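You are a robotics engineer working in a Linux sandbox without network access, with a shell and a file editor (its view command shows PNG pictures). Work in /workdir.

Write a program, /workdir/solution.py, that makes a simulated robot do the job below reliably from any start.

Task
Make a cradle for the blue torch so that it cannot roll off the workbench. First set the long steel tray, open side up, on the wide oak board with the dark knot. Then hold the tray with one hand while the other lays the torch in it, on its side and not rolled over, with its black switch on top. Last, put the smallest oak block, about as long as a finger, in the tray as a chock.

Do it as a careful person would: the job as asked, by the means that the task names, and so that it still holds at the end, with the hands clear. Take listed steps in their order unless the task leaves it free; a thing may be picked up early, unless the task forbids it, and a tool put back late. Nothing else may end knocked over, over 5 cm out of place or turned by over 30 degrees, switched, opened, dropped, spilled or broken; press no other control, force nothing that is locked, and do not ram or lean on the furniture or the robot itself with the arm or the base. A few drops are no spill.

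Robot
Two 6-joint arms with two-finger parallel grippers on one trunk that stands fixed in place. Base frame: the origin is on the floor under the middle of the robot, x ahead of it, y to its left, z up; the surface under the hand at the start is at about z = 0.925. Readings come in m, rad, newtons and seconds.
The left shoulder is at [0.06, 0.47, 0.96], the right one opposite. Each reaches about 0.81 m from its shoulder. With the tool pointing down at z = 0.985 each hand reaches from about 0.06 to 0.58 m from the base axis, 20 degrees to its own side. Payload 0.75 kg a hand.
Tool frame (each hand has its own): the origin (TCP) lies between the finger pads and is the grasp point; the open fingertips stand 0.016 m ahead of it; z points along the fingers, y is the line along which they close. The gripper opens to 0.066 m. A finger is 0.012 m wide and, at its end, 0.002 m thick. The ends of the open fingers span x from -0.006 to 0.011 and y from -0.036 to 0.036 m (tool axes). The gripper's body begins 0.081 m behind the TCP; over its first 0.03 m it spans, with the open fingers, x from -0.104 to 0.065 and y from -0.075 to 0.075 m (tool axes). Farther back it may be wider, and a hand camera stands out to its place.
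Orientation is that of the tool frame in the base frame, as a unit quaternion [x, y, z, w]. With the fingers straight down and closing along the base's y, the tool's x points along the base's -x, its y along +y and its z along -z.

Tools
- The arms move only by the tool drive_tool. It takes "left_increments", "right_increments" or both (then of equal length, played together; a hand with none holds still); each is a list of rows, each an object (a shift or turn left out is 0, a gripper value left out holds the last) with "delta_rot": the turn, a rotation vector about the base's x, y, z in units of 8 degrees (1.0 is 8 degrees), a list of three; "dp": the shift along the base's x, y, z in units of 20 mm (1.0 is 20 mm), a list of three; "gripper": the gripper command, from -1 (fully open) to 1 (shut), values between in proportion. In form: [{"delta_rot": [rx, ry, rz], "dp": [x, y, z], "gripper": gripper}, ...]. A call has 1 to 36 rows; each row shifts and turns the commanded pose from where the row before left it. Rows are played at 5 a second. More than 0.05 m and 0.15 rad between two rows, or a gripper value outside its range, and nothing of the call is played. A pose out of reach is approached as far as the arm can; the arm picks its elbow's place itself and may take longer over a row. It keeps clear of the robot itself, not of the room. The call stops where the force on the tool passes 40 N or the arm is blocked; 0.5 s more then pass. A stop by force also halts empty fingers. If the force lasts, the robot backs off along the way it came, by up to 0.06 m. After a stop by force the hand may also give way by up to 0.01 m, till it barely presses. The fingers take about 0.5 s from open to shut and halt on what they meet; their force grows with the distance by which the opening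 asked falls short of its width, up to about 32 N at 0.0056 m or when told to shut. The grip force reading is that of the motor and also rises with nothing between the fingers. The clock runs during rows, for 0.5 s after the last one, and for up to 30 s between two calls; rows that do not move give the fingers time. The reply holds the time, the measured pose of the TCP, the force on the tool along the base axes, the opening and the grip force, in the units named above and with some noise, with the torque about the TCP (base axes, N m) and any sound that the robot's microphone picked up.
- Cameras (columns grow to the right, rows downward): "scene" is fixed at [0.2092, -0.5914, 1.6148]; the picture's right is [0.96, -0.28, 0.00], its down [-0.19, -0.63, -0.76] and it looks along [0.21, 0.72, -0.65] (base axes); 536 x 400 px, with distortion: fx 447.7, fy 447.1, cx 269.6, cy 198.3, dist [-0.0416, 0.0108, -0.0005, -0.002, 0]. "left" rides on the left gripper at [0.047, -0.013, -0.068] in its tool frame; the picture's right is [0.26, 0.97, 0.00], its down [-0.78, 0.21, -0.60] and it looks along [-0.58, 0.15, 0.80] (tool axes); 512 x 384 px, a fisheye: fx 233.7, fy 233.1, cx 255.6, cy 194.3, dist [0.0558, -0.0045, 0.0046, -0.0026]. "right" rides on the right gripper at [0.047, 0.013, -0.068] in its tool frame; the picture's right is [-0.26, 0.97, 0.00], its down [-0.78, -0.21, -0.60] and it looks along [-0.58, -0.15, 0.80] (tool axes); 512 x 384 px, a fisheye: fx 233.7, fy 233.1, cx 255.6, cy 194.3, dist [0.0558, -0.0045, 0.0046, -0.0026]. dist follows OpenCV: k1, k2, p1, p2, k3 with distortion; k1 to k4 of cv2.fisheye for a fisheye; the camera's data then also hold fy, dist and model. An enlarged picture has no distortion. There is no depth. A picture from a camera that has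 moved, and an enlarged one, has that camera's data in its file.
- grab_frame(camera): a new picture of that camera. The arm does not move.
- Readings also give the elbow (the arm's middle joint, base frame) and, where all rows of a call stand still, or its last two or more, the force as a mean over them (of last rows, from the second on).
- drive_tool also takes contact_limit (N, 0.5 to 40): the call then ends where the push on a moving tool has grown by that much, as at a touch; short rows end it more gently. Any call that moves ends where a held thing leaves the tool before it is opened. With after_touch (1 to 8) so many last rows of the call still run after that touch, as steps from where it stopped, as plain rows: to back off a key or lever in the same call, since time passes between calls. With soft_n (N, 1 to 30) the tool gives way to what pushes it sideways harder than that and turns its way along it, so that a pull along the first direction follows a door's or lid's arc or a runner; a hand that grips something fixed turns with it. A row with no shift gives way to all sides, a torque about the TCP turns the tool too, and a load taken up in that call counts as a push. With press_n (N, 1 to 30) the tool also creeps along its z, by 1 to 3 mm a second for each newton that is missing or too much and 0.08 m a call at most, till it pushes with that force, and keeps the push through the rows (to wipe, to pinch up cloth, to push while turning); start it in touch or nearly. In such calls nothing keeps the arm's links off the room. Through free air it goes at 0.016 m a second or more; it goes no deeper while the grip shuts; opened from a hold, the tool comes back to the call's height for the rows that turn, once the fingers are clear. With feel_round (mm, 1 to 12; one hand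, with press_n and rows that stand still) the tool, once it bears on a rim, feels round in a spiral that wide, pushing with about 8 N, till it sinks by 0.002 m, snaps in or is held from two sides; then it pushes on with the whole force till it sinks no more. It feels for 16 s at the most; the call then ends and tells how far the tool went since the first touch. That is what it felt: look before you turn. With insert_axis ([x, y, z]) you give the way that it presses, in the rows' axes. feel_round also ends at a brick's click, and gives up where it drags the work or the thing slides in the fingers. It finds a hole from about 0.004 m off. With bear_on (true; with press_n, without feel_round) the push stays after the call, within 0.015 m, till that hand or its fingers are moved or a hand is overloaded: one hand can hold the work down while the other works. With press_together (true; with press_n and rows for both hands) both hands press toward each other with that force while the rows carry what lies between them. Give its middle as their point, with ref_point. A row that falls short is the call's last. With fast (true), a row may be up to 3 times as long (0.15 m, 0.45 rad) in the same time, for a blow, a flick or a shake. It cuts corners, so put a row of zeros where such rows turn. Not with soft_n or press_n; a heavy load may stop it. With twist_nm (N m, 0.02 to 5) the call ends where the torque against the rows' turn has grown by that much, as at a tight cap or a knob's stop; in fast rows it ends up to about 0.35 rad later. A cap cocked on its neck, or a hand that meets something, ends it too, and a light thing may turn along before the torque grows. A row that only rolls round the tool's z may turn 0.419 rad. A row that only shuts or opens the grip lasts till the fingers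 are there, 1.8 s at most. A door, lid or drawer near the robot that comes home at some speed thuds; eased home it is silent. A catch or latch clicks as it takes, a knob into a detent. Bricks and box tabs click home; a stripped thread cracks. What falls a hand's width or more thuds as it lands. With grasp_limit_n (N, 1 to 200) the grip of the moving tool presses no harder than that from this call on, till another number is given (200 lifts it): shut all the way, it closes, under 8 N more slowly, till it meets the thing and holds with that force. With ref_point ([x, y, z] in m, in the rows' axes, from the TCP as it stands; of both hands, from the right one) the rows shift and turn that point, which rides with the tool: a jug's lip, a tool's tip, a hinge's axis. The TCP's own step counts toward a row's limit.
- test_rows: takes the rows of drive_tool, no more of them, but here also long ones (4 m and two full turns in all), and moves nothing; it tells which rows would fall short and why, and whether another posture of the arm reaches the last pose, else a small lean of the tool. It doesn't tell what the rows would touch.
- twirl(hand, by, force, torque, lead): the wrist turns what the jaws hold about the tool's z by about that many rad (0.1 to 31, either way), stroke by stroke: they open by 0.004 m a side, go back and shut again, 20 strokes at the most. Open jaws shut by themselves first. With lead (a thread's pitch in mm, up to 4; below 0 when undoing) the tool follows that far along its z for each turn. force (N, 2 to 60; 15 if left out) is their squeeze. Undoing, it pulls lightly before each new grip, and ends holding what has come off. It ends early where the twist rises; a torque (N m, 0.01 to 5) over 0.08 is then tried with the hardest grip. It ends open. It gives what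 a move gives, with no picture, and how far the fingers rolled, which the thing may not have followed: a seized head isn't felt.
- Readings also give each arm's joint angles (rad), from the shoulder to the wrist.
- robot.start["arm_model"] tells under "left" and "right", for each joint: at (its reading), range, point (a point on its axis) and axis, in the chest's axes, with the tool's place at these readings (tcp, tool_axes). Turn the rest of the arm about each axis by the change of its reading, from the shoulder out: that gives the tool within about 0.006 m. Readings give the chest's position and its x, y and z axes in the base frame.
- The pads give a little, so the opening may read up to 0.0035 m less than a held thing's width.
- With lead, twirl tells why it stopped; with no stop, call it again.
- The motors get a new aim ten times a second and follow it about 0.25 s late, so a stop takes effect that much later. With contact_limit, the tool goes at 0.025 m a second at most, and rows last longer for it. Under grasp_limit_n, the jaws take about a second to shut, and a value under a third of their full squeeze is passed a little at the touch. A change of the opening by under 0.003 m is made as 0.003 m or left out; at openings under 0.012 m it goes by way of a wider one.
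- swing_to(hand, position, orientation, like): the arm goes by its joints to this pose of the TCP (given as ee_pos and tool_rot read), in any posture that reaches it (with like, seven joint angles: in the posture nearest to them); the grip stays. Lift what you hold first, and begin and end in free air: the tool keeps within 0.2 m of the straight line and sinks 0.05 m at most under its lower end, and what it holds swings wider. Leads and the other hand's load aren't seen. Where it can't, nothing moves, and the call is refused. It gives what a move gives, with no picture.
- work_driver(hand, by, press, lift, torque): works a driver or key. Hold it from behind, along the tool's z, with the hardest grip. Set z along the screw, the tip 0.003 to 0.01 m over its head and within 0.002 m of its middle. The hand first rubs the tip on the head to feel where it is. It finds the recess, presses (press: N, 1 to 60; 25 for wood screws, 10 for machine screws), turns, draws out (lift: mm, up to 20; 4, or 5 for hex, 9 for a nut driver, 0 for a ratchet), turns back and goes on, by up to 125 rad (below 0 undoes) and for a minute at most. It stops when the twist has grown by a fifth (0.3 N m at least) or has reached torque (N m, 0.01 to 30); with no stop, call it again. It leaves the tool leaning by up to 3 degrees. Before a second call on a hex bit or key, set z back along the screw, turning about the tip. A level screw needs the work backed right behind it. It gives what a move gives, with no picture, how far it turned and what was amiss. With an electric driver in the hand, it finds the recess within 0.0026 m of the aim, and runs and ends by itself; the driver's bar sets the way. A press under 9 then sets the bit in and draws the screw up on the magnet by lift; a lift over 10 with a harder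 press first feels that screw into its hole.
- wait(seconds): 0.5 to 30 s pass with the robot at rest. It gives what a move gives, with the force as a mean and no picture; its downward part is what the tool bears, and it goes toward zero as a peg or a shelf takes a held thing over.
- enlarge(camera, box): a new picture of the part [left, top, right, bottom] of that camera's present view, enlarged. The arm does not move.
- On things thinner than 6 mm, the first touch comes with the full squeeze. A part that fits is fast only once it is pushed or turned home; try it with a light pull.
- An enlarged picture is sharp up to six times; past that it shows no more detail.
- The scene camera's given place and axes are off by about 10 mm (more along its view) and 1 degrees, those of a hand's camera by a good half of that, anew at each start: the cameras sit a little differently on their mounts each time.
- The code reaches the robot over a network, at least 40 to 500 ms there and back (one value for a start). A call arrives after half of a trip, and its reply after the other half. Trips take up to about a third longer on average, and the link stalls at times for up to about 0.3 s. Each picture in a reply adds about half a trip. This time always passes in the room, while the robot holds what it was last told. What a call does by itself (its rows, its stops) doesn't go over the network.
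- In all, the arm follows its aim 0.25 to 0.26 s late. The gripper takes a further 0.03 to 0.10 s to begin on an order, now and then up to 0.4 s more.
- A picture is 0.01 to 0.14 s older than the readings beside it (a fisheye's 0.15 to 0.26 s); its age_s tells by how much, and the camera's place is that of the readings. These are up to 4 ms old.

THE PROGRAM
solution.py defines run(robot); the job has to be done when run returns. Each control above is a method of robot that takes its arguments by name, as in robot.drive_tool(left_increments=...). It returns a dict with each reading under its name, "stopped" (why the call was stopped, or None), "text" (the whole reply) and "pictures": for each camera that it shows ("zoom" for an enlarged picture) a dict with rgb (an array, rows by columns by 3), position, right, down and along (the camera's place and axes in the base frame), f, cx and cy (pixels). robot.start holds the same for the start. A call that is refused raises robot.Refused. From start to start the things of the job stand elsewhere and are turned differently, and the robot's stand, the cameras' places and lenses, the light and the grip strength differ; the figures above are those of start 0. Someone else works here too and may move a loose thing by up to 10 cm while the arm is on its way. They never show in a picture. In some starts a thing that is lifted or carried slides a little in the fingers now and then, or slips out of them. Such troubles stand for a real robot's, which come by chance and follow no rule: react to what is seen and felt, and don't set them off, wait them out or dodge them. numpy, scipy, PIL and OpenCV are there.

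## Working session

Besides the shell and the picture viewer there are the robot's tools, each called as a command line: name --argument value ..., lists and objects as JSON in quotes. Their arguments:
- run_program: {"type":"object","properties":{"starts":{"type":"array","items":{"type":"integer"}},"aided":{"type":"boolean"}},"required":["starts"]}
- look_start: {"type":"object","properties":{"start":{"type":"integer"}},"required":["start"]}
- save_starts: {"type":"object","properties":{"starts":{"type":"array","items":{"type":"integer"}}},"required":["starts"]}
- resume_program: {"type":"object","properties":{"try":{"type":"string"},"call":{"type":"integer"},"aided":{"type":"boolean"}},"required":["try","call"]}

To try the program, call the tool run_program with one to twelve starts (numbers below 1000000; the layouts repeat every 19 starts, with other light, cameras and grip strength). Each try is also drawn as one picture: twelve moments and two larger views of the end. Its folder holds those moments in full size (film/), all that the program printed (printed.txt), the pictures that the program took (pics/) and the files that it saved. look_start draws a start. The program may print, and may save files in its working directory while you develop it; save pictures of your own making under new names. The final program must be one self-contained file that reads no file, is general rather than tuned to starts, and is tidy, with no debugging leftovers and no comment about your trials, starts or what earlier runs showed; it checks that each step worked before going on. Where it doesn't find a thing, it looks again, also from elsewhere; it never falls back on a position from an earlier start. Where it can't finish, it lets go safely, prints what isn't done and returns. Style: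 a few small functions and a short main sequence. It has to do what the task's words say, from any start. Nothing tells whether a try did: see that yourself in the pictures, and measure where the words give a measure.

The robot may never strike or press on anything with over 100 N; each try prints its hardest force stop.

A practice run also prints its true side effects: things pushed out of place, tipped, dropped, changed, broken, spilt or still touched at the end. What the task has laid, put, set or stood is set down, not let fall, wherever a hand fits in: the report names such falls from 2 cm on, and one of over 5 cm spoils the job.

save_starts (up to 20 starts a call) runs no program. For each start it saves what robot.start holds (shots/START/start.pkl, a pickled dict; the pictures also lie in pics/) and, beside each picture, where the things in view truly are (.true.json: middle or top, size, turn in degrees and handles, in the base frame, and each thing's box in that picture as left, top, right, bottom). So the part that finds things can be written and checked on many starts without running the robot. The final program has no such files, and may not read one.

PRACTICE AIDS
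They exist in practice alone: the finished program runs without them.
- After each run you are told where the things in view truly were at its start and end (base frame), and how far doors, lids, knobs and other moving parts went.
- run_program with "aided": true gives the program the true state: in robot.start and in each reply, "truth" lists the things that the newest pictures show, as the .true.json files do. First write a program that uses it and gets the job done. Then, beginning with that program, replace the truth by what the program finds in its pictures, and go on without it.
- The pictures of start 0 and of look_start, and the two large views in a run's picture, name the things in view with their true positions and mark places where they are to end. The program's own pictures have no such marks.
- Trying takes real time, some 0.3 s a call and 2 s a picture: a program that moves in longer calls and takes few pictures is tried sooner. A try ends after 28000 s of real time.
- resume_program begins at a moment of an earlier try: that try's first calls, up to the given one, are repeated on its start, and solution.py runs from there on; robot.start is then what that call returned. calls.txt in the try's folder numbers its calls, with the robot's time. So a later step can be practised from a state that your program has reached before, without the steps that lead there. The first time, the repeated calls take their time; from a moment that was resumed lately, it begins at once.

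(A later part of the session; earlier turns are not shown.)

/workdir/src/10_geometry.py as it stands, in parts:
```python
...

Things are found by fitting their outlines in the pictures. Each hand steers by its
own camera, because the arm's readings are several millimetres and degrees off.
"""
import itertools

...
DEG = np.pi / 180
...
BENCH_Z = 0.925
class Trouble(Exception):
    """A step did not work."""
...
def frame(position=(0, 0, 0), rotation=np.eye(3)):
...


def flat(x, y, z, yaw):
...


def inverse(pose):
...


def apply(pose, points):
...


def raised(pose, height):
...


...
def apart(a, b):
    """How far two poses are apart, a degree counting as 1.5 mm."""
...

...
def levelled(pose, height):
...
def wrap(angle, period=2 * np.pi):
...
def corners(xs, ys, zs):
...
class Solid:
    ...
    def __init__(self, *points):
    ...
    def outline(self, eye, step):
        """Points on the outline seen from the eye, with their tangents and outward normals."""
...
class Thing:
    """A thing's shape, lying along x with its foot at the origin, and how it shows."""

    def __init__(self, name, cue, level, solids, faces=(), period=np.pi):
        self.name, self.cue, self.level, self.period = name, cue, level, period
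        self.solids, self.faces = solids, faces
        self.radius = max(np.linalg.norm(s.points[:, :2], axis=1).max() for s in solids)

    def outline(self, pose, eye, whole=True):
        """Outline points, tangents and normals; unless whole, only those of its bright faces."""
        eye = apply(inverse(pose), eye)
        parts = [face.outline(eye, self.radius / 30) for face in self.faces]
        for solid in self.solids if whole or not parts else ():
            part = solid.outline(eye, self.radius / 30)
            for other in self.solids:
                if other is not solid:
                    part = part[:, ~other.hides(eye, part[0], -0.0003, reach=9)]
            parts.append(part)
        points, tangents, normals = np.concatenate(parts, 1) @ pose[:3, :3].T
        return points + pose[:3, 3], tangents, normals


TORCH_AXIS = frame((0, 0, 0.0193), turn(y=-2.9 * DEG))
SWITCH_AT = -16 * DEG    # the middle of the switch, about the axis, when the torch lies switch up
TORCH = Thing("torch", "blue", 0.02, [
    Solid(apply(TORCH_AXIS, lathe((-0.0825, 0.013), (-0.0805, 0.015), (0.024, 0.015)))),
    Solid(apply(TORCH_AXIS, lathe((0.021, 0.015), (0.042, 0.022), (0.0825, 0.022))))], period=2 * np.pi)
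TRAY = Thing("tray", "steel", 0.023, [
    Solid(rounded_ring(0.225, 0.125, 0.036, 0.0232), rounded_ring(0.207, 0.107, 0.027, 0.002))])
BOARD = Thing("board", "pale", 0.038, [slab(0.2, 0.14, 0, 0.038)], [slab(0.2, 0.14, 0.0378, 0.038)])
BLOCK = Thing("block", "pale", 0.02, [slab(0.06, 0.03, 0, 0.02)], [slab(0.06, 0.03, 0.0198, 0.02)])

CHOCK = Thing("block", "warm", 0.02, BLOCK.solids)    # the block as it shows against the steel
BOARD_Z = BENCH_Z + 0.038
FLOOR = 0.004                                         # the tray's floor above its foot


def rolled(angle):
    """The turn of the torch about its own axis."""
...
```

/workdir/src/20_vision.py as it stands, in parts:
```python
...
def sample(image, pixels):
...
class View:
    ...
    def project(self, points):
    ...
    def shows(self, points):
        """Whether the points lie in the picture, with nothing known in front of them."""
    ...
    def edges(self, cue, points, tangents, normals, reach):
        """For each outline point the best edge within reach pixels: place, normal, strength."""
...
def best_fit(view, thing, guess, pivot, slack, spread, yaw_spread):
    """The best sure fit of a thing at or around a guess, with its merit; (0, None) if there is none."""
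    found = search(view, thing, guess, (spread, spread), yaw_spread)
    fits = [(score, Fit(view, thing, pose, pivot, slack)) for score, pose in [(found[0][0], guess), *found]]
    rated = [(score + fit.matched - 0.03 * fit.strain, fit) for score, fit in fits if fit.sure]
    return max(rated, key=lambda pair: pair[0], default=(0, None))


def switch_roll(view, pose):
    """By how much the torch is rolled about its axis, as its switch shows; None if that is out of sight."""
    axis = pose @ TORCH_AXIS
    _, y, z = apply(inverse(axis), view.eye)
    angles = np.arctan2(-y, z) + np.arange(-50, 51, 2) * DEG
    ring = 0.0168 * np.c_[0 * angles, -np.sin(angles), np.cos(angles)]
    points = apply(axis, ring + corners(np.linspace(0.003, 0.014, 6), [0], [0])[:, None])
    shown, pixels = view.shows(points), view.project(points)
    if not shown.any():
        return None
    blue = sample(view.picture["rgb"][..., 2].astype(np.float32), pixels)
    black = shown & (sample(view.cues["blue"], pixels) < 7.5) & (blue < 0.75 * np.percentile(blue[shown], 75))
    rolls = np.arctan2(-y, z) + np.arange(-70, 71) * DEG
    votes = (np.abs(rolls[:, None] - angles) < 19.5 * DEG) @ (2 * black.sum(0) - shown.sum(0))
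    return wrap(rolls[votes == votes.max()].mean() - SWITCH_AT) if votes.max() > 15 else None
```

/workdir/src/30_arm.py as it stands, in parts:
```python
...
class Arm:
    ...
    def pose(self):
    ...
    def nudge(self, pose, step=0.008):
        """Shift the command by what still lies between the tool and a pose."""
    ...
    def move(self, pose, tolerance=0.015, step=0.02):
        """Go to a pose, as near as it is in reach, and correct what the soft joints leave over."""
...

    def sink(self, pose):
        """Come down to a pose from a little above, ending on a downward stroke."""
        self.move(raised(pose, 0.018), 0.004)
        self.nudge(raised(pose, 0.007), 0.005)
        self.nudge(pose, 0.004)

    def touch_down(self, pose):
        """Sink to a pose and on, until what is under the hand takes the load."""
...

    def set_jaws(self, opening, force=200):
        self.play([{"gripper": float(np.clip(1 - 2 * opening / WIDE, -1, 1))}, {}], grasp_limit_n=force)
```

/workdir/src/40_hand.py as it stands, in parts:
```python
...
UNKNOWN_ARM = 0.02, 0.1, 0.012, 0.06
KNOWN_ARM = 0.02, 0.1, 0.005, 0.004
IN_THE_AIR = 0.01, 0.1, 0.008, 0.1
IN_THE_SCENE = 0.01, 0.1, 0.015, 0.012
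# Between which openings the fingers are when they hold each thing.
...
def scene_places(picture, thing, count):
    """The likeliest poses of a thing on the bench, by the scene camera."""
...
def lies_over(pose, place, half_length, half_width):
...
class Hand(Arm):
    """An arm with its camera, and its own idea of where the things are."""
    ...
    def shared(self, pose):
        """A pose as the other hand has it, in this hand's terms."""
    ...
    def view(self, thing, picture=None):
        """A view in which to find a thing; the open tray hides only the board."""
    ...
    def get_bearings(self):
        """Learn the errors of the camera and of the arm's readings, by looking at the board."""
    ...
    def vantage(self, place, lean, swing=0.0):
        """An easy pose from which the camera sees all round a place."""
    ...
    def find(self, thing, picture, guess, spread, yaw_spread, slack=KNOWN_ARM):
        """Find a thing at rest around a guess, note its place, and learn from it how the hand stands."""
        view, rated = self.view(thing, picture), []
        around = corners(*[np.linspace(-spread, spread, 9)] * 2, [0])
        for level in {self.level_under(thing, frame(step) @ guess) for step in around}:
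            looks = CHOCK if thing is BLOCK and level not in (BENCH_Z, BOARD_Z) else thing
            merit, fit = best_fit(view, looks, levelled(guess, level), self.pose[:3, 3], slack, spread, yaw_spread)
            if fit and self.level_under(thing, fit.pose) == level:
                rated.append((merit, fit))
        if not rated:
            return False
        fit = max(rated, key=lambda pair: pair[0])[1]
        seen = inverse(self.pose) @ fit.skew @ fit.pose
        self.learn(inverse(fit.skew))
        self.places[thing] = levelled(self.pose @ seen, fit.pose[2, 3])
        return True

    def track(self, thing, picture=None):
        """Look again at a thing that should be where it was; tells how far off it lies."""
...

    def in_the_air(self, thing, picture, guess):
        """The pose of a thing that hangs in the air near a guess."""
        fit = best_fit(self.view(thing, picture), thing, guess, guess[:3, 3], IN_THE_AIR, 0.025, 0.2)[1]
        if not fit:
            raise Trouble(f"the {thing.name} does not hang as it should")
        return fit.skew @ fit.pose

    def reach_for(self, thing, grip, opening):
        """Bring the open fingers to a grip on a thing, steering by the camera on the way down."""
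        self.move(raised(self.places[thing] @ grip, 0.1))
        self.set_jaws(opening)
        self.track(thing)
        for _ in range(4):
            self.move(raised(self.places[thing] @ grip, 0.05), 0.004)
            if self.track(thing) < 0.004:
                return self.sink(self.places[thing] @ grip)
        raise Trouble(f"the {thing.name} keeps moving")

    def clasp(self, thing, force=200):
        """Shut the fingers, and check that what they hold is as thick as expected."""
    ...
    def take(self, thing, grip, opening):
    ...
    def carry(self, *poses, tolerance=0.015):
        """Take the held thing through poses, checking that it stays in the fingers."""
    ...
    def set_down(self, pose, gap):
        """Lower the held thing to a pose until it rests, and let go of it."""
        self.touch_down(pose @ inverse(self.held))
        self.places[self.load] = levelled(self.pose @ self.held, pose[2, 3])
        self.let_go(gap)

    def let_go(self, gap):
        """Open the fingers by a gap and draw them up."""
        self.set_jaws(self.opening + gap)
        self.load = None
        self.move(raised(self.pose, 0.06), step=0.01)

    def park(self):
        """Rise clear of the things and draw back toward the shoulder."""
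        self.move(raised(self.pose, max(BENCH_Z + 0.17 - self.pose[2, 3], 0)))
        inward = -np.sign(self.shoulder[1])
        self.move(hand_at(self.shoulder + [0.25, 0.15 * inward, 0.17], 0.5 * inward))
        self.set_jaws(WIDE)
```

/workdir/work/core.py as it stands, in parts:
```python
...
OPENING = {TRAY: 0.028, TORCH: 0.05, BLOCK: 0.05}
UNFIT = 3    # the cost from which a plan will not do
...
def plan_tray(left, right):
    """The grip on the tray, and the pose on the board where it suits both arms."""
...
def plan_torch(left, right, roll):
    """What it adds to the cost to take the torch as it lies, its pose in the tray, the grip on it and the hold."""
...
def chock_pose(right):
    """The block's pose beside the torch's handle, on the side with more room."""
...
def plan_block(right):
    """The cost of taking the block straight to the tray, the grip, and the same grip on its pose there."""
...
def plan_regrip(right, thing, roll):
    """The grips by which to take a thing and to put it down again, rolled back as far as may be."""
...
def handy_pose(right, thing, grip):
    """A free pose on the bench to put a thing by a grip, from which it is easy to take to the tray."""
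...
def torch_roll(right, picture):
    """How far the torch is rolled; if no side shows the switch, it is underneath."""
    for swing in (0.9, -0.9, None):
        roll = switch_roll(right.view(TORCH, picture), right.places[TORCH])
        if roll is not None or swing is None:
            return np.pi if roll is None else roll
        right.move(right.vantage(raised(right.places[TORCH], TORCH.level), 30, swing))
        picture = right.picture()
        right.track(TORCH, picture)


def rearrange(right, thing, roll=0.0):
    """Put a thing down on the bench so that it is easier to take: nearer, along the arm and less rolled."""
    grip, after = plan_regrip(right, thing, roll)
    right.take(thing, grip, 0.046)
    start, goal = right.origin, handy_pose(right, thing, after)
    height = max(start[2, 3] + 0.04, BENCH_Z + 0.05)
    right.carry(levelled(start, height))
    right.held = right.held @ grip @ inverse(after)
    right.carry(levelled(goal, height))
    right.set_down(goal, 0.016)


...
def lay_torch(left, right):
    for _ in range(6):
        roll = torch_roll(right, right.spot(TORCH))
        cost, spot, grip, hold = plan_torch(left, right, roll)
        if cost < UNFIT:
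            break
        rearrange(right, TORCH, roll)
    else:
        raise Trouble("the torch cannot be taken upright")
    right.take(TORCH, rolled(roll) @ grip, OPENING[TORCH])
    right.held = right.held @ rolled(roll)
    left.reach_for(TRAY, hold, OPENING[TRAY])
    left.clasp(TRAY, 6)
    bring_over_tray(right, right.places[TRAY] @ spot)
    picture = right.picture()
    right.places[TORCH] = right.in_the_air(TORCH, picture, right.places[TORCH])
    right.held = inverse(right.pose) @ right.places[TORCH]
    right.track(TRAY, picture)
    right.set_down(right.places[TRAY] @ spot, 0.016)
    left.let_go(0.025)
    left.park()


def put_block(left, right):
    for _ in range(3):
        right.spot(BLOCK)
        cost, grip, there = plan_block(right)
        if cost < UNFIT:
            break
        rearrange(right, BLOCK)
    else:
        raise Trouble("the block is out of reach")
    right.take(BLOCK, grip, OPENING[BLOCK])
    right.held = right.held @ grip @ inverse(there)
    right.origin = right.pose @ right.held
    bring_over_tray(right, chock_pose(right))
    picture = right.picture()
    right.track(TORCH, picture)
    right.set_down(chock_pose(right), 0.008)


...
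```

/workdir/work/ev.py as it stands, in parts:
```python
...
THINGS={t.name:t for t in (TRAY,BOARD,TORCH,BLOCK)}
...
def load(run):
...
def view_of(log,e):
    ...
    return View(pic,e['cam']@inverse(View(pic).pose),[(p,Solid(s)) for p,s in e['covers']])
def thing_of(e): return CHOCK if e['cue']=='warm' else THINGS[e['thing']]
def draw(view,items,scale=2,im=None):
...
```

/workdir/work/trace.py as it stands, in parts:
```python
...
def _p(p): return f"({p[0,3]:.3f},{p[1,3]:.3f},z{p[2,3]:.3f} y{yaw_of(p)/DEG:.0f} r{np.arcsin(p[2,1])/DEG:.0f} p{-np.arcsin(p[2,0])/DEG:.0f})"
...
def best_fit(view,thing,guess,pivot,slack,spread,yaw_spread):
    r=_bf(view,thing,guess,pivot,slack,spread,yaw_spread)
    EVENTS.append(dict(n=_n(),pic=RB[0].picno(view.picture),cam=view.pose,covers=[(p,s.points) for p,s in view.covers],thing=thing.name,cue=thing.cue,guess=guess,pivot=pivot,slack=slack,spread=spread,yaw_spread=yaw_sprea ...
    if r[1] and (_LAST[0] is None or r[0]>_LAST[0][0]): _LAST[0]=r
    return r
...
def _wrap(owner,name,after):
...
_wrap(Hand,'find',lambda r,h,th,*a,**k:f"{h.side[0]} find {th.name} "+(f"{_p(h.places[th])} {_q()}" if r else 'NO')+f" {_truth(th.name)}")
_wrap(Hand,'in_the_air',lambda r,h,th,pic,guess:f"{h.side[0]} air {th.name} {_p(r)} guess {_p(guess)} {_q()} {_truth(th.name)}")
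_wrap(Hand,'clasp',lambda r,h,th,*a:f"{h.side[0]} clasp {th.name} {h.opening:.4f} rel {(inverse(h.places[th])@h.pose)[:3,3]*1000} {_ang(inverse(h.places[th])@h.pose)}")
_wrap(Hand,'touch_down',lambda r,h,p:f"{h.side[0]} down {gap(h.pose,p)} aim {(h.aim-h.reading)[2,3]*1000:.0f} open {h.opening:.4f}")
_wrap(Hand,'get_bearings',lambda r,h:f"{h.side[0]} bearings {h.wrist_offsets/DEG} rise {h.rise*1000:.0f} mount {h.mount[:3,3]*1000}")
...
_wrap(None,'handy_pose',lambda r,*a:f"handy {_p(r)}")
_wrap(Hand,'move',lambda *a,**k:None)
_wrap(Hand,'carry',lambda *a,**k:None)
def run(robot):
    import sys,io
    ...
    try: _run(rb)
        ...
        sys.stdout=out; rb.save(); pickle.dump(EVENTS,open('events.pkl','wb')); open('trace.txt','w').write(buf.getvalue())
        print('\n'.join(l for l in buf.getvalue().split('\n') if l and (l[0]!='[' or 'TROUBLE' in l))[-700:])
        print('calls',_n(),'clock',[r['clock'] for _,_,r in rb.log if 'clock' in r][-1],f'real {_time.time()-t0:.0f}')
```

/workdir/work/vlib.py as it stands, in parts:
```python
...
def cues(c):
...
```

View /workdir/work/s.png

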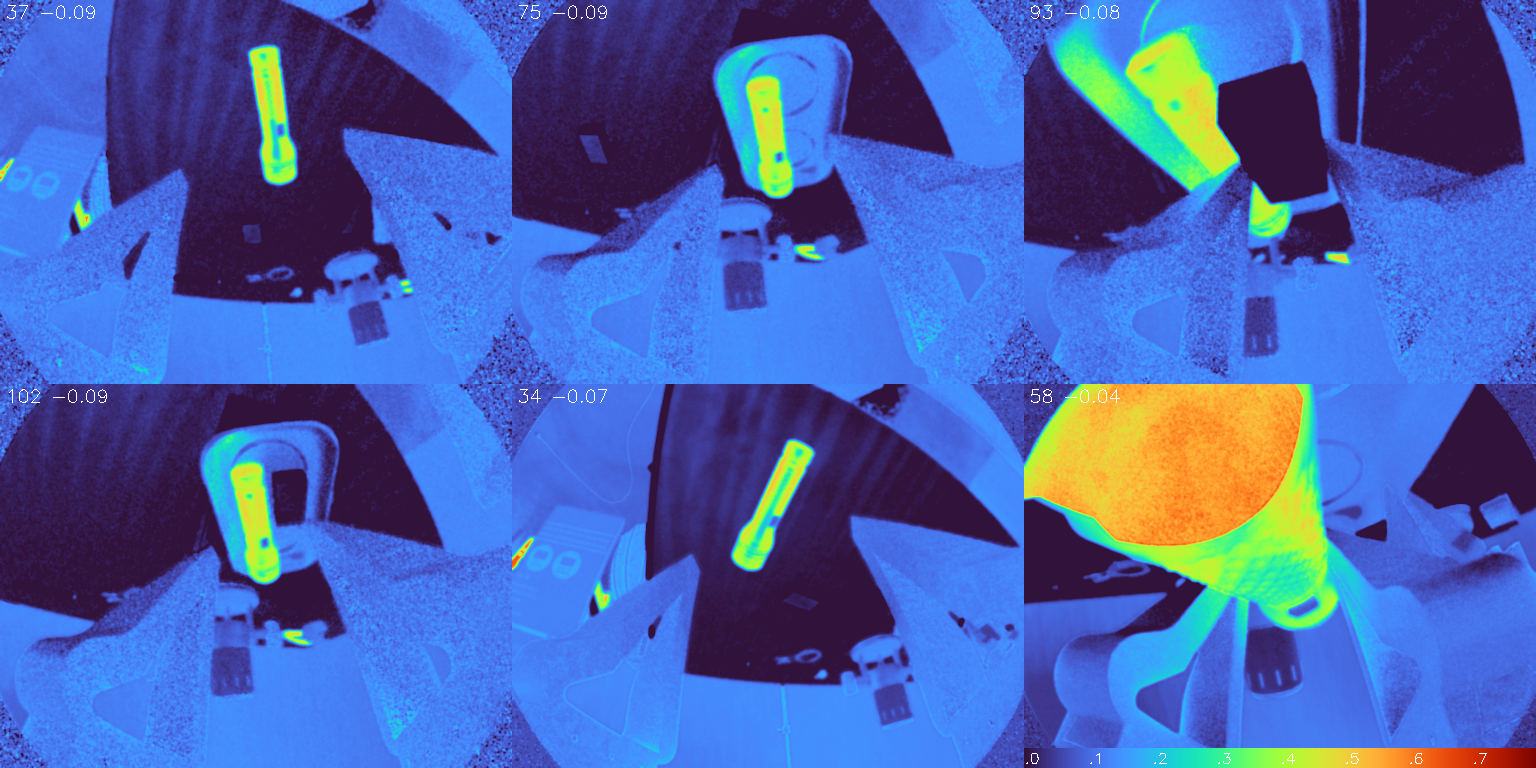

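```bash
cd /workdir && python3 - <<'E'
p='/workdir/src/10_geometry.py'; s=open(p).read()
s=s.replace('''    def __init__(self, name, cue, level, solids, faces=(), period=np.pi):
        self.name, self.cue, self.level, self.period = name, cue, level, period
        self.solids, self.faces = solids, faces
''','''    def __init__(self, name, cue, level, solids, faces=(), period=np.pi, mirrored=False):
        self.name, self.cue, self.level, self.period = name, cue, level, period
        self.solids, self.faces, self.mirrored = solids, faces, mirrored
''')
s=s.replace('''        points, tangents, normals = np.concatenate(parts, 1) @ pose[:3, :3].T
        return''','''        outline = np.concatenate(parts, 1) @ pose[:3, :3].T
        points, tangents, normals = outline[:, outline[2, :, 2] > -0.3] if self.mirrored else outline
        return''')
s=s.replace('''
CHOCK = Thing("block", "warm", 0.02, BLOCK.solids)    # the block as it shows against the steel
BOARD_Z = BENCH_Z + 0.038
FLOOR = 0.004                                         # the tray's floor above its foot
''','''# The steel mirrors what lies in it, which blurs the lower edges.
ON_STEEL = {TORCH: Thing("torch", "blue", 0.02, TORCH.solids, period=2 * np.pi, mirrored=True),
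            BLOCK: Thing("block", "warm", 0.02, BLOCK.solids, mirrored=True)}
BOARD_Z = BENCH_Z + 0.038
FLOOR = 0.004    # the tray's floor above its foot
''')
open(p,'w').write(s)

p='/workdir/src/20_vision.py'; s=open(p).read()
s=s.replace('''    rated = [(score + fit.matched - 0.03 * fit.strain, fit) for score, fit in fits if fit.sure]
''','''    rated = [(score + fit.matched - 0.03 * fit.strain - 0.1 * np.linalg.norm((fit.pose - guess)[:2, 3]) / spread, fit)
             for score, fit in fits if fit.sure]
''')
a=s.index('def switch_roll')
s=s[:a]+'''def switch_roll(view, pose):
    """By how much the torch is rolled about its axis, as its switch shows; None if that is out of sight."""
    axis = pose @ TORCH_AXIS
    _, y, z = apply(inverse(axis), view.eye)
    angles, xs = np.arctan2(-y, z) + np.arange(-50, 51, 2) * DEG, np.arange(-0.01, 0.028, 0.002)
    points = apply(axis, 0.0168 * np.c_[0 * angles, -np.sin(angles), np.cos(angles)] + corners(xs, [0], [0])[:, None])
    shown, pixels = view.shows(points), view.project(points)
    if not shown.any():
        return None
    blue = sample(view.picture["rgb"][..., 2].astype(np.float32), pixels)
    black = shown & (sample(view.cues["blue"], pixels) < 7.5) & (blue < 0.75 * np.percentile(blue[shown], 75))
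    rolls = np.arctan2(-y, z) + np.arange(-70, 71) * DEG
    votes = (np.abs(xs[:, None] - xs) < 0.007) @ (2.0 * black - shown) @ (np.abs(angles[:, None] - rolls) < 19.5 * DEG)
    votes = votes.max(0)
    return wrap(rolls[votes == votes.max()].mean() - SWITCH_AT) if votes.max() > 18 else None
'''
open(p,'w').write(s)

p='/workdir/src/30_arm.py'; s=open(p).read()
a=s.index('    def sink(self'); b=s.index('    def set_jaws')
s=s[:a]+'''    def sink(self, pose, leeway=0.005):
        """Come down to a pose from a little above; friction holds the joints back, so that takes several pushes."""
        self.move(raised(pose, 0.018), 0.005)
        self.nudge(raised(pose, 0.007), 0.005)
        for _ in range(5):
            left_over = self.pose[2, 3] - pose[2, 3]
            if left_over < 0.001:
                break
            if not self.nudge(pose if left_over > 0.003 else raised(self.pose, -0.003), 0.004):
                break
        if self.pose[2, 3] > pose[2, 3] + leeway:
            raise Trouble(f"the {self.side} hand met something on its way down")

'''+s[b:]
open(p,'w').write(s)

p='/workdir/src/40_hand.py'; s=open(p).read()
s=s.replace("looks = CHOCK if thing is BLOCK and level not in (BENCH_Z, BOARD_Z) else thing","looks = thing if level in (BENCH_Z, BOARD_Z) else ON_STEEL[thing]")
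s=s.replace('''KNOWN_ARM = 0.02, 0.1, 0.005, 0.004
IN_THE_AIR = 0.01, 0.1, 0.008, 0.1
''','''KNOWN_ARM = 0.006, 0.05, 0.004, 0.004
IN_THE_AIR = 0.006, 0.05, 0.006, 0.1
''')
s=s.replace('''        self.touch_down(pose @ inverse(self.held))
''','''        self.sink(raised(pose, -0.002) @ inverse(self.held), 0.01)
''')
s=s.replace('''            self.move(raised(self.places[thing] @ grip, 0.05), 0.004)
''','''            self.move(raised(self.places[thing] @ grip, 0.06), 0.008)
''').replace("self.move(raised(self.places[thing] @ grip, 0.1))","self.move(raised(self.places[thing] @ grip, 0.11))")
s=s.replace('''        self.load = None
        self.move(raised(self.pose, 0.06), step=0.01)

    def park(self):
        """Rise clear of the things and draw back toward the shoulder."""
        self.move(raised(self.pose, max(BENCH_Z + 0.17 - self.pose[2, 3], 0)))
''','''        self.load = None
        self.move(raised(self.pose, max(BENCH_Z + 0.13 - self.pose[2, 3], 0)), step=0.01)

    def put_back(self):
        """Return the load to where it was taken from, and withdraw."""
        if self.load:
            with contextlib.suppress(Trouble):
                now = self.pose @ self.held
                height = max(now[2, 3], self.origin[2, 3] + 0.05)
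                self.carry(raised(now, height - now[2, 3]), raised(self.origin, height - self.origin[2, 3]))
                self.sink(self.origin @ inverse(self.held))
        with contextlib.suppress(Trouble):
            self.let_go(0.016)
            self.park()

    def park(self):
        """Rise clear of the things and draw back toward the shoulder."""
        self.move(raised(self.pose, max(BENCH_Z + 0.17 - self.pose[2, 3], 0)))
''')
s=s.replace('''    def in_the_air(self, thing, picture, guess):
        """The pose of a thing that hangs in the air near a guess."""
        fit = best_fit(self.view(thing, picture), thing, guess, guess[:3, 3], IN_THE_AIR, 0.025, 0.2)[1]
        if not fit:
            raise Trouble(f"the {thing.name} does not hang as it should")
        return fit.skew @ fit.pose
''','''    def in_the_air(self, thing, picture, guess):
        """The pose of a thing that hangs in the air near a guess, or None."""
        looks = ON_STEEL[BLOCK] if thing is BLOCK else thing
        fit = best_fit(self.view(thing, picture), looks, guess, guess[:3, 3], IN_THE_AIR, 0.025, 0.2)[1]
        return fit and fit.skew @ fit.pose
''')
open(p,'w').write(s)
p='/workdir/src/10_geometry.py'; s=open(p).read()
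s=s.replace("import itertools","import contextlib\nimport itertools")
open(p,'w').write(s)
E
cat > src/60_job.py <<'E'


# ---------------------------------------------------------------- the job

def torch_roll(right, picture):
    """How far the torch is rolled; if no side shows the switch, it is underneath."""
    for swing in (0.9, -0.9, None):
        roll = switch_roll(right.view(TORCH, picture), right.places[TORCH])
        if roll is not None or swing is None:
            return np.pi if roll is None else roll
        right.move(right.vantage(raised(right.places[TORCH], TORCH.level), 30, swing))
        picture = right.picture()
        right.track(TORCH, picture)


def rearrange(right, thing, roll=0.0):
    """Put a thing down on the bench so that it is easier to take: nearer, along the arm and less rolled."""
    grip, after = plan_regrip(right, thing, roll)
    right.take(thing, grip, 0.046)
    start, goal = right.origin, handy_pose(right, thing, after)
    height = start[2, 3] + 0.05
    right.carry(levelled(start, height))
    right.held = right.held @ grip @ inverse(after)
    right.carry(levelled(goal, height))
    right.set_down(goal, 0.016)


def bring_over_tray(right, goal):
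    """Lift the load over the tray's rim and bring it in lengthwise; returns a picture from there."""
    height = goal[2, 3] + 0.05
    right.carry(raised(right.pose @ right.held, height - right.origin[2, 3]))
    if apart(right.origin, goal) > 0.08:
        right.carry(levelled(goal @ frame((-0.08, 0, 0)), height))
    right.carry(levelled(goal, height - 0.01), tolerance=0.008)
    return right.picture()


def set_tray(left, right):
    left.spot(TRAY)
    grip, goal = plan_tray(left, right)
    right.move(right.vantage(raised(right.places[BOARD], 0.05), 25))
    left.take(TRAY, grip, OPENING[TRAY])
    left.carry(levelled(left.origin, BOARD_Z + 0.03), raised(goal, 0.03))
    hanging = right.in_the_air(TRAY, right.picture(), right.shared(left.places[TRAY]))
    if hanging is None:
        raise Trouble("the tray does not hang over the board as it should")
    left.held = inverse(left.pose) @ left.shared(hanging)
    left.set_down(goal, 0.025)
    right.places[TRAY] = right.shared(left.places[TRAY])


def lay_torch(left, right):
    for _ in range(6):
        roll = torch_roll(right, right.spot(TORCH))
        cost, spot, grip, hold = plan_torch(left, right, roll)
        if cost < UNFIT:
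            break
        rearrange(right, TORCH, roll)
    else:
        raise Trouble("the torch cannot be taken upright")
    right.take(TORCH, rolled(roll) @ grip, OPENING[TORCH])
    right.held = right.held @ rolled(roll)
    left.reach_for(TRAY, hold, OPENING[TRAY])
    left.clasp(TRAY, 6)
    if apart(right.shared(left.places[TRAY]), right.places[TRAY]) > 0.015:
        right.places[TRAY] = right.shared(left.places[TRAY])
    goal = right.places[TRAY] @ spot
    picture = bring_over_tray(right, goal)
    right.in_the_air(TORCH, picture, right.places[TORCH])
    right.set_down(goal, 0.016)
    left.let_go(0.025)
    left.park()


def put_block(left, right):
    for _ in range(3):
        right.spot(BLOCK)
        cost, grip, there = plan_block(right)
        if cost < UNFIT:
            break
        rearrange(right, BLOCK)
    else:
        raise Trouble("the block is out of reach")
    right.take(BLOCK, grip, OPENING[BLOCK])
    flip = grip @ inverse(there)
    right.held, right.origin = right.held @ flip, right.origin @ flip
    picture = bring_over_tray(right, chock_pose(right))
    right.in_the_air(BLOCK, picture, right.places[BLOCK])
    right.track(TORCH, picture)
    right.set_down(chock_pose(right), 0.008)


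def tray_is_set(right, picture):
    board = right.places[BOARD]
    return (right.find(TRAY, picture, flat(*board[:2, 3], BOARD_Z, 0.7), 0.06, np.pi / 2)
            and lies_over(right.places[TRAY], board, 0.055, 0.04))


def lies_in_tray(right, picture, thing):
    tray = right.places[TRAY]
    return right.find(thing, picture, tray, 0.06, thing.period / 2) and right.places[thing][2, 3] == tray[2, 3] + FLOOR


def torch_is_laid(right, picture):
    roll = switch_roll(right.view(TORCH, picture), right.places[TORCH]) if lies_in_tray(right, picture, TORCH) else None
    return roll is not None and abs(roll) < 15 * DEG


def block_is_in(right, picture):
    return lies_in_tray(right, picture, BLOCK)


STEPS = [(set_tray, tray_is_set, "the tray is not on the board"),
         (lay_torch, torch_is_laid, "the torch does not lie in the tray with its switch on top"),
         (put_block, block_is_in, "the block is not in the tray")]


def steps_that_hold(right, count):
    """How many of the first steps are seen to hold, from over the board."""
    done = 0
    for swing in (0, 0.5, -0.5):
        if done < count:
            right.move(right.vantage(raised(right.places[BOARD], 0.05), 25, swing))
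            picture = right.picture()
        while done < count and STEPS[done][1](right, picture):
            done += 1
    return done


def run(robot):
    places = {thing: scene_places(robot.start["pictures"]["scene"], thing, 1)[0] for thing in (BOARD, TRAY, TORCH, BLOCK)}
    left, right = Hand(robot, "left", places), Hand(robot, "right", places)
    left.other, right.other = right, left
    left.get_bearings()
    left.spot(TRAY)
    right.get_bearings()
    done = 0
    for _ in range(12):
        try:
            STEPS[done][0](left, right)
            done = steps_that_hold(right, done + 1)
        except Trouble as trouble:
            print(f"Trying again: {trouble}.")
            right.put_back()
            left.put_back()
            done = steps_that_hold(right, done)
        if done == len(STEPS):
            break
    right.park()
    for _, _, lack in STEPS[done:]:
        print(f"Not done: {lack}.")
E
python3 - <<'E'
p='/workdir/work/trace.py'; s=open(p).read()
s=s.replace("""_wrap(Hand,'touch_down',lambda r,h,p:""","""_wrap(Hand,'sink',lambda r,h,p,*a:""")
s=s.replace("air {th.name} {_p(r)} guess","air {th.name} {'NO' if r is None else _p(r)} guess")
s=s.replace("_wrap(Hand,'move'","_wrap(None,'steps_that_hold',lambda r,h,c:f'HOLD {r} of {c}')\n_wrap(Hand,'move'")
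s=s.replace("l[0]!='[' or 'TROUBLE' in l","l[0]!='[' or 'HOLD' in l or 'regrip' in l").replace("print('\\n'.join(l for","print(' | '.join(l for")
s=s.replace("cue=thing.cue,","cue=thing.cue,mirrored=thing.mirrored,")
open(p,'w').write(s)
p='/workdir/work/ev.py'; s=open(p).read()
s=s.replace("return CHOCK if e['cue']=='warm' else THINGS[e['thing']]","return ON_STEEL[THINGS[e['thing']]] if e['cue']=='warm' or e.get('mirrored') else THINGS[e['thing']]")
open(p,'w').write(s)
E
python3 work/build.py work/dbg.py work/trace.py; cd work; cat > b3.py <<'E'
from ev import *
log,E=load('013_start16')
for e in E:
    if e['n'] in (75,93,102) and e['guess'][2,3]>.965 and e['thing']!='tray':
        v=view_of(log,e); th=ON_STEEL[THINGS[e['thing']]]
        m,f=best_fit(v,th,e['guess'],e['pivot'],KNOWN_ARM,e['spread'],e['yaw_spread'])
        print(e['n'],e['thing'],f and (f.pose[:2,3]*1000,round(f.matched,2),round(f.support,2),f.skew[2,3]), f and th.name=='torch' and switch_roll(v,f.skew@f.pose)/DEG)
E
python3 b3.py;  python3 b1.py | awk '{printf "%s ", $3}'
```

```text
75 torch (array([459.5, -43.5]), np.float64(0.93), np.float64(0.93), np.float64(0.0035997771770199943)) -4.946080387535773
75 block None None
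-3 -4 -3 -2 -5 -3 -2 -2 -4 -4 -3 -2 -4 11 -4 -9 -7 -6 -6 -2 -3 -3 -3 0 -2 -1 -1 -1 -2 0 3 -4 -71 None -71 -73 -74 -75 -73 Traceback (most recent call last):
  File "/workdir/work/b3.py", line 7, in <module>
    print(e['n'],e['thing'],f and (f.pose[:2,3]*1000,round(f.matched,2),round(f.support,2),f.skew[2,3]), f and th.name=='torch' and switch_roll(v,f.skew@f.pose)/DEG)
                                                                                                                                    ~~~~~~~~~~~~~~~~~~~~~~~~~~~~^~~~
TypeError: unsupported operand type(s) for /: 'NoneType' and 'float'
```

run_program --starts '[9,0,18,12]' --aided true

```text
start 9: the program ran to its end; ended at 212 s after 121 calls; force stops 0; side effects: none; picture: runs/014_start9/film.png
truly, at the start (base frame, m): magnetic parts tray middle [0.521, 0.198, 0.937], turned -90.0 degrees; thick oak sample middle [0.483, 0.025, 0.944], turned -80.0 degrees; torch middle [0.404, -0.284, 0.947], turned -9.0 degrees; magnet tray top [0.521, 0.198, 0.929], turned -90.0 degrees; oak scrap middle [0.563, -0.186, 0.935], turned -108.0 degrees; box of wood screws middle [0.465, 0.526, 0.951], turned -90.0 degrees; long oak offcut middle [0.593, 0.683, 0.944], turned -104.0 degrees; orbital sander middle [0.586, 0.441, 0.995], turned 50.0 degrees
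truly, at the end (base frame, m): magnetic parts tray middle [0.481, 0.022, 0.975], turned -51.0 degrees; thick oak sample middle [0.483, 0.025, 0.944], turned -80.0 degrees; torch middle [0.492, -0.001, 0.989], turned 47.0 degrees; magnet tray top [0.481, 0.022, 0.967], turned -51.0 degrees; oak scrap middle [0.44, 0.013, 0.977], turned -139.0 degrees; orbital sander middle [0.586, 0.441, 0.995], turned 50.0 degrees; box of wood screws middle [0.465, 0.526, 0.951], turned -90.0 degrees
[31] HOLD 1 of 1 | [73] HOLD 2 of 2 | Trying again: the block is not where it was. | [91] HOLD 2 of 2 | [119] HOLD 3 of 3
calls 121 clock 212.4 real 243

start 0: the program ran to its end; ended at 262 s after 132 calls; force stops 0; side effects: none; picture: runs/014_start0/film.png
truly, at the start (base frame, m): magnetic parts tray middle [0.521, 0.148, 0.937], turned -90.0 degrees; thick oak sample middle [0.477, -0.034, 0.944], turned -94.0 degrees; torch middle [0.374, -0.212, 0.947], turned -150.0 degrees; magnet tray top [0.521, 0.148, 0.929], turned -90.0 degrees; oak scrap middle [0.556, -0.22, 0.935], turned -77.0 degrees; box of wood screws middle [0.465, 0.476, 0.951], turned -90.0 degrees; long oak offcut middle [0.593, 0.633, 0.944], turned -104.0 degrees; orbital sander middle [0.586, 0.391, 0.995], turned 50.0 degrees
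truly, at the end (base frame, m): magnetic parts tray middle [0.462, -0.028, 0.975], turned -40.0 degrees; thick oak sample middle [0.477, -0.034, 0.944], turned -94.0 degrees; torch middle [0.48, -0.048, 0.989], turned 55.0 degrees; magnet tray top [0.462, -0.028, 0.967], turned -40.0 degrees; oak scrap middle [0.427, -0.043, 0.977], turned -132.0 degrees; box of wood screws middle [0.465, 0.476, 0.951], turned -90.0 degrees; orbital sander middle [0.586, 0.391, 0.995], turned 50.0 degrees
[42] HOLD 1 of 1 | [84] HOLD 2 of 2 | Trying again: the block is not where it was. | [102] HOLD 2 of 2 | [130] HOLD 3 of 3
calls 132 clock 261.4 real 267

start 18: the program ran to its end; ended at 260 s after 144 calls; force stops 0; side effects: none; picture: runs/014_start18/film.png
truly, at the start (base frame, m): magnetic parts tray middle [0.521, 0.248, 0.937], turned -90.0 degrees; thick oak sample middle [0.478, 0.049, 0.944], turned -102.0 degrees; torch middle [0.421, -0.226, 0.947], turned 3.0 degrees; magnet tray top [0.521, 0.248, 0.929], turned -90.0 degrees; oak scrap middle [0.594, -0.112, 0.935], turned 114.0 degrees; box of wood screws middle [0.465, 0.576, 0.951], turned -90.0 degrees; long oak offcut middle [0.592, 0.733, 0.944], turned -104.0 degrees; orbital sander middle [0.586, 0.491, 0.995], turned 50.0 degrees
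truly, at the end (base frame, m): magnetic parts tray middle [0.476, 0.045, 0.975], turned -51.0 degrees; thick oak sample middle [0.478, 0.049, 0.944], turned -103.0 degrees; torch middle [0.483, 0.028, 0.989], turned 43.0 degrees; magnet tray top [0.476, 0.045, 0.967], turned -51.0 degrees; oak scrap middle [0.43, 0.043, 0.977], turned -139.0 degrees; orbital sander middle [0.586, 0.491, 0.995], turned 50.0 degrees; box of wood screws middle [0.465, 0.576, 0.951], turned -90.0 degrees
[32] HOLD 1 of 1 | [74] HOLD 2 of 2 | [76] plan regrip x13 hd155 p49 r-9 -> x15 hd180 p49 r-9 | Trying again: the block is not where it was. | [112] HOLD 2 of 2 | [142] HOLD 3 of 3
calls 144 clock 260.0 real 271

start 12: the program ran to its end; ended at 198 s after 115 calls; force stops 0; side effects: none; picture: runs/014_start12/film.png
truly, at the start (base frame, m): magnetic parts tray middle [0.521, 0.148, 0.937], turned -90.0 degrees; thick oak sample middle [0.524, -0.069, 0.944], turned -5.0 degrees; torch middle [0.346, -0.213, 0.947], turned 25.0 degrees; magnet tray top [0.521, 0.148, 0.929], turned -90.0 degrees; oak scrap middle [0.513, -0.299, 0.935], turned 46.0 degrees; box of wood screws middle [0.465, 0.476, 0.951], turned -90.0 degrees; long oak offcut middle [0.593, 0.633, 0.944], turned -104.0 degrees; orbital sander middle [0.586, 0.391, 0.995], turned 50.0 degrees
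truly, at the end (base frame, m): magnetic parts tray middle [0.513, -0.03, 0.975], turned -70.0 degrees; thick oak sample middle [0.524, -0.069, 0.944], turned -5.0 degrees; torch middle [0.511, -0.056, 0.989], turned 24.0 degrees; magnet tray top [0.513, -0.03, 0.967], turned -70.0 degrees; oak scrap middle [0.468, -0.025, 0.977], turned 19.0 degrees; box of wood screws middle [0.465, 0.476, 0.951], turned -90.0 degrees; orbital sander middle [0.586, 0.391, 0.995], turned 50.0 degrees
[42] HOLD 1 of 1 | [87] HOLD 2 of 2 | [113] HOLD 3 of 3
calls 115 clock 198.0 real 221
```

```bash
cd /workdir; cp solution.py work/sol_014.py; for s in 9 0 18; do echo == $s; grep '^\[' runs/014_start$s/trace.txt | awk '/HOLD 1/{f=1} f' | cut -c1-150 | grep -v 'find tray\|find torch (.*z0.925' | head -42; done
```

```text
== 9
[31] HOLD 1 of 1
[33] roll -1
[33] plan torch c0.1 x0 x4 hd0 p45 r-0 hold x70 hd-0 p-10 r-20
[42] r down [ 0.6 -0.5 -0.4]mm [-0.2 -0.   0.3]deg aim -9 open 0.0500
[43] r clasp torch 0.0280 rel [ 4.6 -0.3 23.2] x5 hd0 p45 r-2
[54] l down [-1.5 -0.2 -5. ]mm [ 0.5  0.6 -0. ]deg aim 5 open 0.0276
[55] l clasp tray 0.0028 rel [68.7 61.5 19.2] x69 hd0 p-10 r-19
[59] r air torch (0.492,-0.000,z1.014 y40 r-0 p-1) guess (0.490,-0.001,z1.012 y41 r0 p1) m0.50 s0.81 st0.5 T(0.486,0.001,z1.011 y40 t2)
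[64] r down [-0.5  0.4 -0.4]mm [-0.1 -0.1  0.2]deg aim -3 open 0.0280
[73] r find torch (0.485,-0.005,z0.967 y41 r0 p-0) m0.97 s0.97 st0.7 T(0.488,0.003,z0.967 y40 t0)
[73] roll -7
[73] HOLD 2 of 2
[75] r find block (0.558,-0.192,z0.925 y72 r0 p-0) m0.80 s0.80 st0.5 T(0.563,-0.186,z0.925 y-108 t0)
[75] plan block c0.3 x-7 hd-0 p30 r0
[78] r find block (0.558,-0.191,z0.925 y73 r0 p-0) m0.78 s1.00 st0.2 T(0.563,-0.186,z0.925 y-108 t0)
[82] r find block NO T(0.476,-0.223,z0.925 y-109 t0)
[91] r find torch (0.485,-0.005,z0.967 y40 r0 p-0) m0.98 s0.98 st0.7 T(0.488,0.003,z0.967 y40 t0)
[91] roll -6
[91] HOLD 2 of 2
[93] r find block (0.471,-0.228,z0.925 y72 r0 p-0) m0.92 s0.92 st0.8 T(0.476,-0.223,z0.925 y-109 t0)
[93] plan block c0.3 x-7 hd-0 p30 r0
[96] r find block (0.471,-0.226,z0.925 y72 r0 p-0) m0.86 s1.00 st0.5 T(0.476,-0.223,z0.925 y-109 t0)
[98] r find block (0.472,-0.225,z0.925 y72 r0 p-0) m1.00 s1.00 st0.3 T(0.476,-0.223,z0.925 y-109 t0)
[102] r down [-0.3  1.1 -0.6]mm [ 0.  -0.2 -0.1]deg aim -8 open 0.0500
[103] r clasp block 0.0288 rel [-5.7  0.8 21.5] x-6 hd0 p30 r-0
[108] r air block (0.433,0.005,z1.008 y41 r-0 p1) guess (0.432,0.003,z1.008 y40 r-0 p0) m0.60 s0.90 st0.1 T(0.433,0.009,z1.007 y-139 t1)
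[108] r find torch (0.492,-0.003,z0.967 y41 r0 p-0) m0.34 s0.67 st0.2 T(0.488,0.003,z0.967 y40 t0)
[115] r down [2.2 2.  2.2]mm [ 1.2 -1.3  0.2]deg aim -21 open 0.0288
[119] r find torch (0.489,-0.010,z0.967 y47 r0 p-0) m0.84 s0.84 st0.3 T(0.492,-0.001,z0.967 y47 t0)
[119] roll -5
[119] r find block (0.435,0.003,z0.967 y41 r0 p-0) m1.00 s1.00 st1.5 T(0.440,0.013,z0.967 y-139 t0)
[119] HOLD 3 of 3
== 0
[42] HOLD 1 of 1
[44] roll -3
[44] plan torch c1.7 x0 x4 hd0 p25 r12 hold x70 hd-0 p-10 r-20
[54] r down [-0.3  0.  -0.6]mm [-0.2 -0.2 -0.1]deg aim -6 open 0.0500
[55] r clasp torch 0.0282 rel [ 4.8 -0.9 26.2] x5 hd-0 p25 r10
[65] l down [-0.3  1.4 -1. ]mm [-0.2 -0.5  0.2]deg aim 17 open 0.0276
[66] l clasp tray 0.0032 rel [69.6 62.2 23.3] x70 hd-0 p-10 r-21
[71] r air torch (0.469,-0.036,z1.007 y49 r-0 p-0) guess (0.467,-0.037,z1.007 y50 r-0 p-0) m0.39 s0.81 st0.1 T(0.477,-0.042,z1.006 y48 t2)
[75] r down [1.  1.9 0.9]mm [ 0.5  0.4 -0.1]deg aim 6 open 0.0280
[84] r find torch (0.463,-0.044,z0.967 y48 r0 p-0) m0.97 s0.97 st1.1 T(0.479,-0.041,z0.967 y48 t0)
[84] roll -5
[84] HOLD 2 of 2
[86] r find block (0.542,-0.218,z0.925 y-76 r0 p-0) m0.80 s0.80 st0.5 T(0.556,-0.220,z0.925 y-77 t0)
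[86] plan block c0.3 x5 hd180 p20 r0
[89] r find block (0.544,-0.214,z0.925 y-77 r0 p-0) m0.98 s0.98 st0.5 T(0.556,-0.220,z0.925 y-77 t0)
[92] r find block NO T(0.567,-0.154,z0.925 y-79 t0)
[102] r find torch (0.464,-0.045,z0.967 y48 r0 p-0) m0.96 s0.96 st1.0 T(0.479,-0.041,z0.967 y48 t0)
[102] roll -5
[102] HOLD 2 of 2
[104] r find block (0.553,-0.154,z0.925 y-78 r0 p-0) m0.70 s0.76 st0.4 T(0.567,-0.154,z0.925 y-79 t0)
[104] plan block c0.8 x9 hd180 p35 r0
[107] r find block (0.555,-0.149,z0.925 y-78 r0 p-0) m0.93 s0.99 st0.4 T(0.567,-0.154,z0.925 y-79 t0)
[109] r find block (0.554,-0.150,z0.925 y-78 r0 p-0) m0.95 s0.98 st0.5 T(0.567,-0.154,z0.925 y-79 t0)
[111] r down [-0.1  0.9  0.9]mm [-0.1  0.3  0.2]deg aim 4 open 0.0500
[112] r clasp block 0.0288 rel [ 7.5  0.3 21.3] x7 hd-180 p35 r0
[117] r air block (0.407,-0.046,z1.007 y49 r-0 p3) guess (0.406,-0.047,z1.011 y49 r0 p0) m0.59 s0.99 st0.8 T(0.419,-0.047,z1.007 y-132 t2)
[117] r find torch (0.471,-0.041,z0.967 y49 r0 p-0) m0.36 s0.72 st0.6 T(0.479,-0.041,z0.967 y48 t0)
[125] r down [0.2 0.5 7.7]mm [ 0.7 -0.3 -0.1]deg aim -52 open 0.0288
[130] r find torch (0.466,-0.053,z0.967 y56 r0 p-0) m0.89 s0.89 st0.8 T(0.480,-0.048,z0.967 y55 t0)
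[130] roll -6
[130] r find block (0.410,-0.051,z0.967 y48 r0 p-0) m0.84 s0.97 st1.9 T(0.427,-0.043,z0.967 y-132 t0)
[130] HOLD 3 of 3
== 18
[32] HOLD 1 of 1
[34] roll -1
[34] plan torch c0.1 x0 x4 hd0 p45 r-0 hold x70 hd-0 p-10 r-20
[43] r down [-0.  -1.1  0.3]mm [ 0.1  0.1 -0.3]deg aim -9 open 0.0500
[44] r clasp torch 0.0272 rel [ 3.6 -0.7 23.3] x4 hd-0 p45 r-1
[56] l down [ 0.4 -0.2 -0.1]mm [-0.1 -0.  -0. ]deg aim 2 open 0.0275
[57] l clasp tray 0.0031 rel [70.2 59.9 22.5] x70 hd0 p-10 r-20
[61] r air torch NO guess (0.497,0.028,z1.008 y40 r1 p1)  T(0.479,0.025,z1.009 y40 t2)
[65] r down [-1.3  0.9  0.9]mm [ 0.2  0.2 -0.1]deg aim -2 open 0.0272
[74] r find torch (0.493,0.028,z0.967 y40 r0 p-0) m1.00 s1.00 st0.4 T(0.481,0.030,z0.967 y39 t0)
[74] roll -6
[74] HOLD 2 of 2
[76] r find block (0.603,-0.113,z0.925 y-66 r0 p-0) m0.77 s0.84 st0.3 T(0.594,-0.112,z0.925 y114 t0)
[76] plan block c54.1 x11 hd180 p45 r0
[76] plan regrip x13 hd155 p49 r-9 -> x15 hd180 p49 r-9
[79] r find block (0.605,-0.108,z0.925 y-65 r0 p-0) m0.52 s1.00 st0.5 T(0.594,-0.112,z0.925 y114 t0)
[81] r find block (0.605,-0.110,z0.925 y-66 r0 p-0) m0.90 s1.00 st0.7 T(0.594,-0.112,z0.925 y114 t0)
[84] r down [-0.2  0.4  1. ]mm [ 0.1 -0.1 -0.1]deg aim -4 open 0.0462
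[85] r clasp block 0.0292 rel [11.7 -7.9 23.9] x12 hd155 p50 r-9
[85] handy (0.460,-0.201,z0.925 y-41 r0 p-0)
[94] r down [-1.2  1.5  3. ]mm [ 0.7  0.1 -0. ]deg aim -16 open 0.0292
[98] r find block (0.452,-0.199,z0.925 y-41 r0 p-0) m0.87 s0.87 st0.6 T(0.443,-0.197,z0.925 y139 t0)
[98] plan block c0.4 x-9 hd-0 p35 r0
[101] r find block (0.455,-0.201,z0.925 y-41 r0 p-0) m0.66 s1.00 st0.5 T(0.443,-0.197,z0.925 y139 t0)
[103] r find block NO T(0.497,-0.179,z0.925 y139 t0)
[112] r find torch (0.493,0.028,z0.967 y40 r0 p-0) m0.99 s0.99 st0.6 T(0.481,0.030,z0.967 y39 t0)
[112] roll -6
[112] HOLD 2 of 2
[114] r find block (0.505,-0.181,z0.925 y-41 r0 p-0) m0.76 s0.76 st0.2 T(0.497,-0.179,z0.925 y139 t0)
[114] plan block c0.4 x-9 hd-0 p35 r0
[117] r find block (0.508,-0.183,z0.925 y-41 r0 p-0) m0.66 s1.00 st0.2 T(0.497,-0.179,z0.925 y139 t0)
[119] r find block (0.509,-0.183,z0.925 y-41 r0 p-0) m0.94 s0.94 st0.3 T(0.497,-0.179,z0.925 y139 t0)
[122] r down [ 1.3 -1.   0.9]mm [-0.2 -0.1 -0.2]deg aim -8 open 0.0500
[123] r clasp block 0.0289 rel [-6.7  0.2 22.6] x-7 hd0 p36 r-0
[128] r air block (0.440,0.038,z1.008 y41 r-1 p2) guess (0.440,0.037,z1.006 y41 r0 p0) m0.46 s0.73 st0.5 T(0.427,0.039,z1.006 y-140 t1)
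[128] r find torch (0.496,0.029,z0.967 y41 r0 p-0) m0.38 s0.72 st0.4 T(0.481,0.030,z0.967 y39 t0)
[136] r down [1.6 2.9 2.6]mm [ 0.9 -1.3  0.2]deg aim -16 open 0.0289
[140] r find torch (0.494,0.024,z0.967 y44 r0 p-0) m0.99 s0.99 st0.5 T(0.483,0.028,z0.967 y43 t0)
[140] roll -6
[140] r find block NO T(0.430,0.043,z0.967 y-139 t0)
[142] r find block (0.439,0.045,z0.967 y40 r0 p-0) m1.00 s1.00 st0.7 T(0.430,0.043,z0.967 y-139 t0)
[142] HOLD 3 of 3
```

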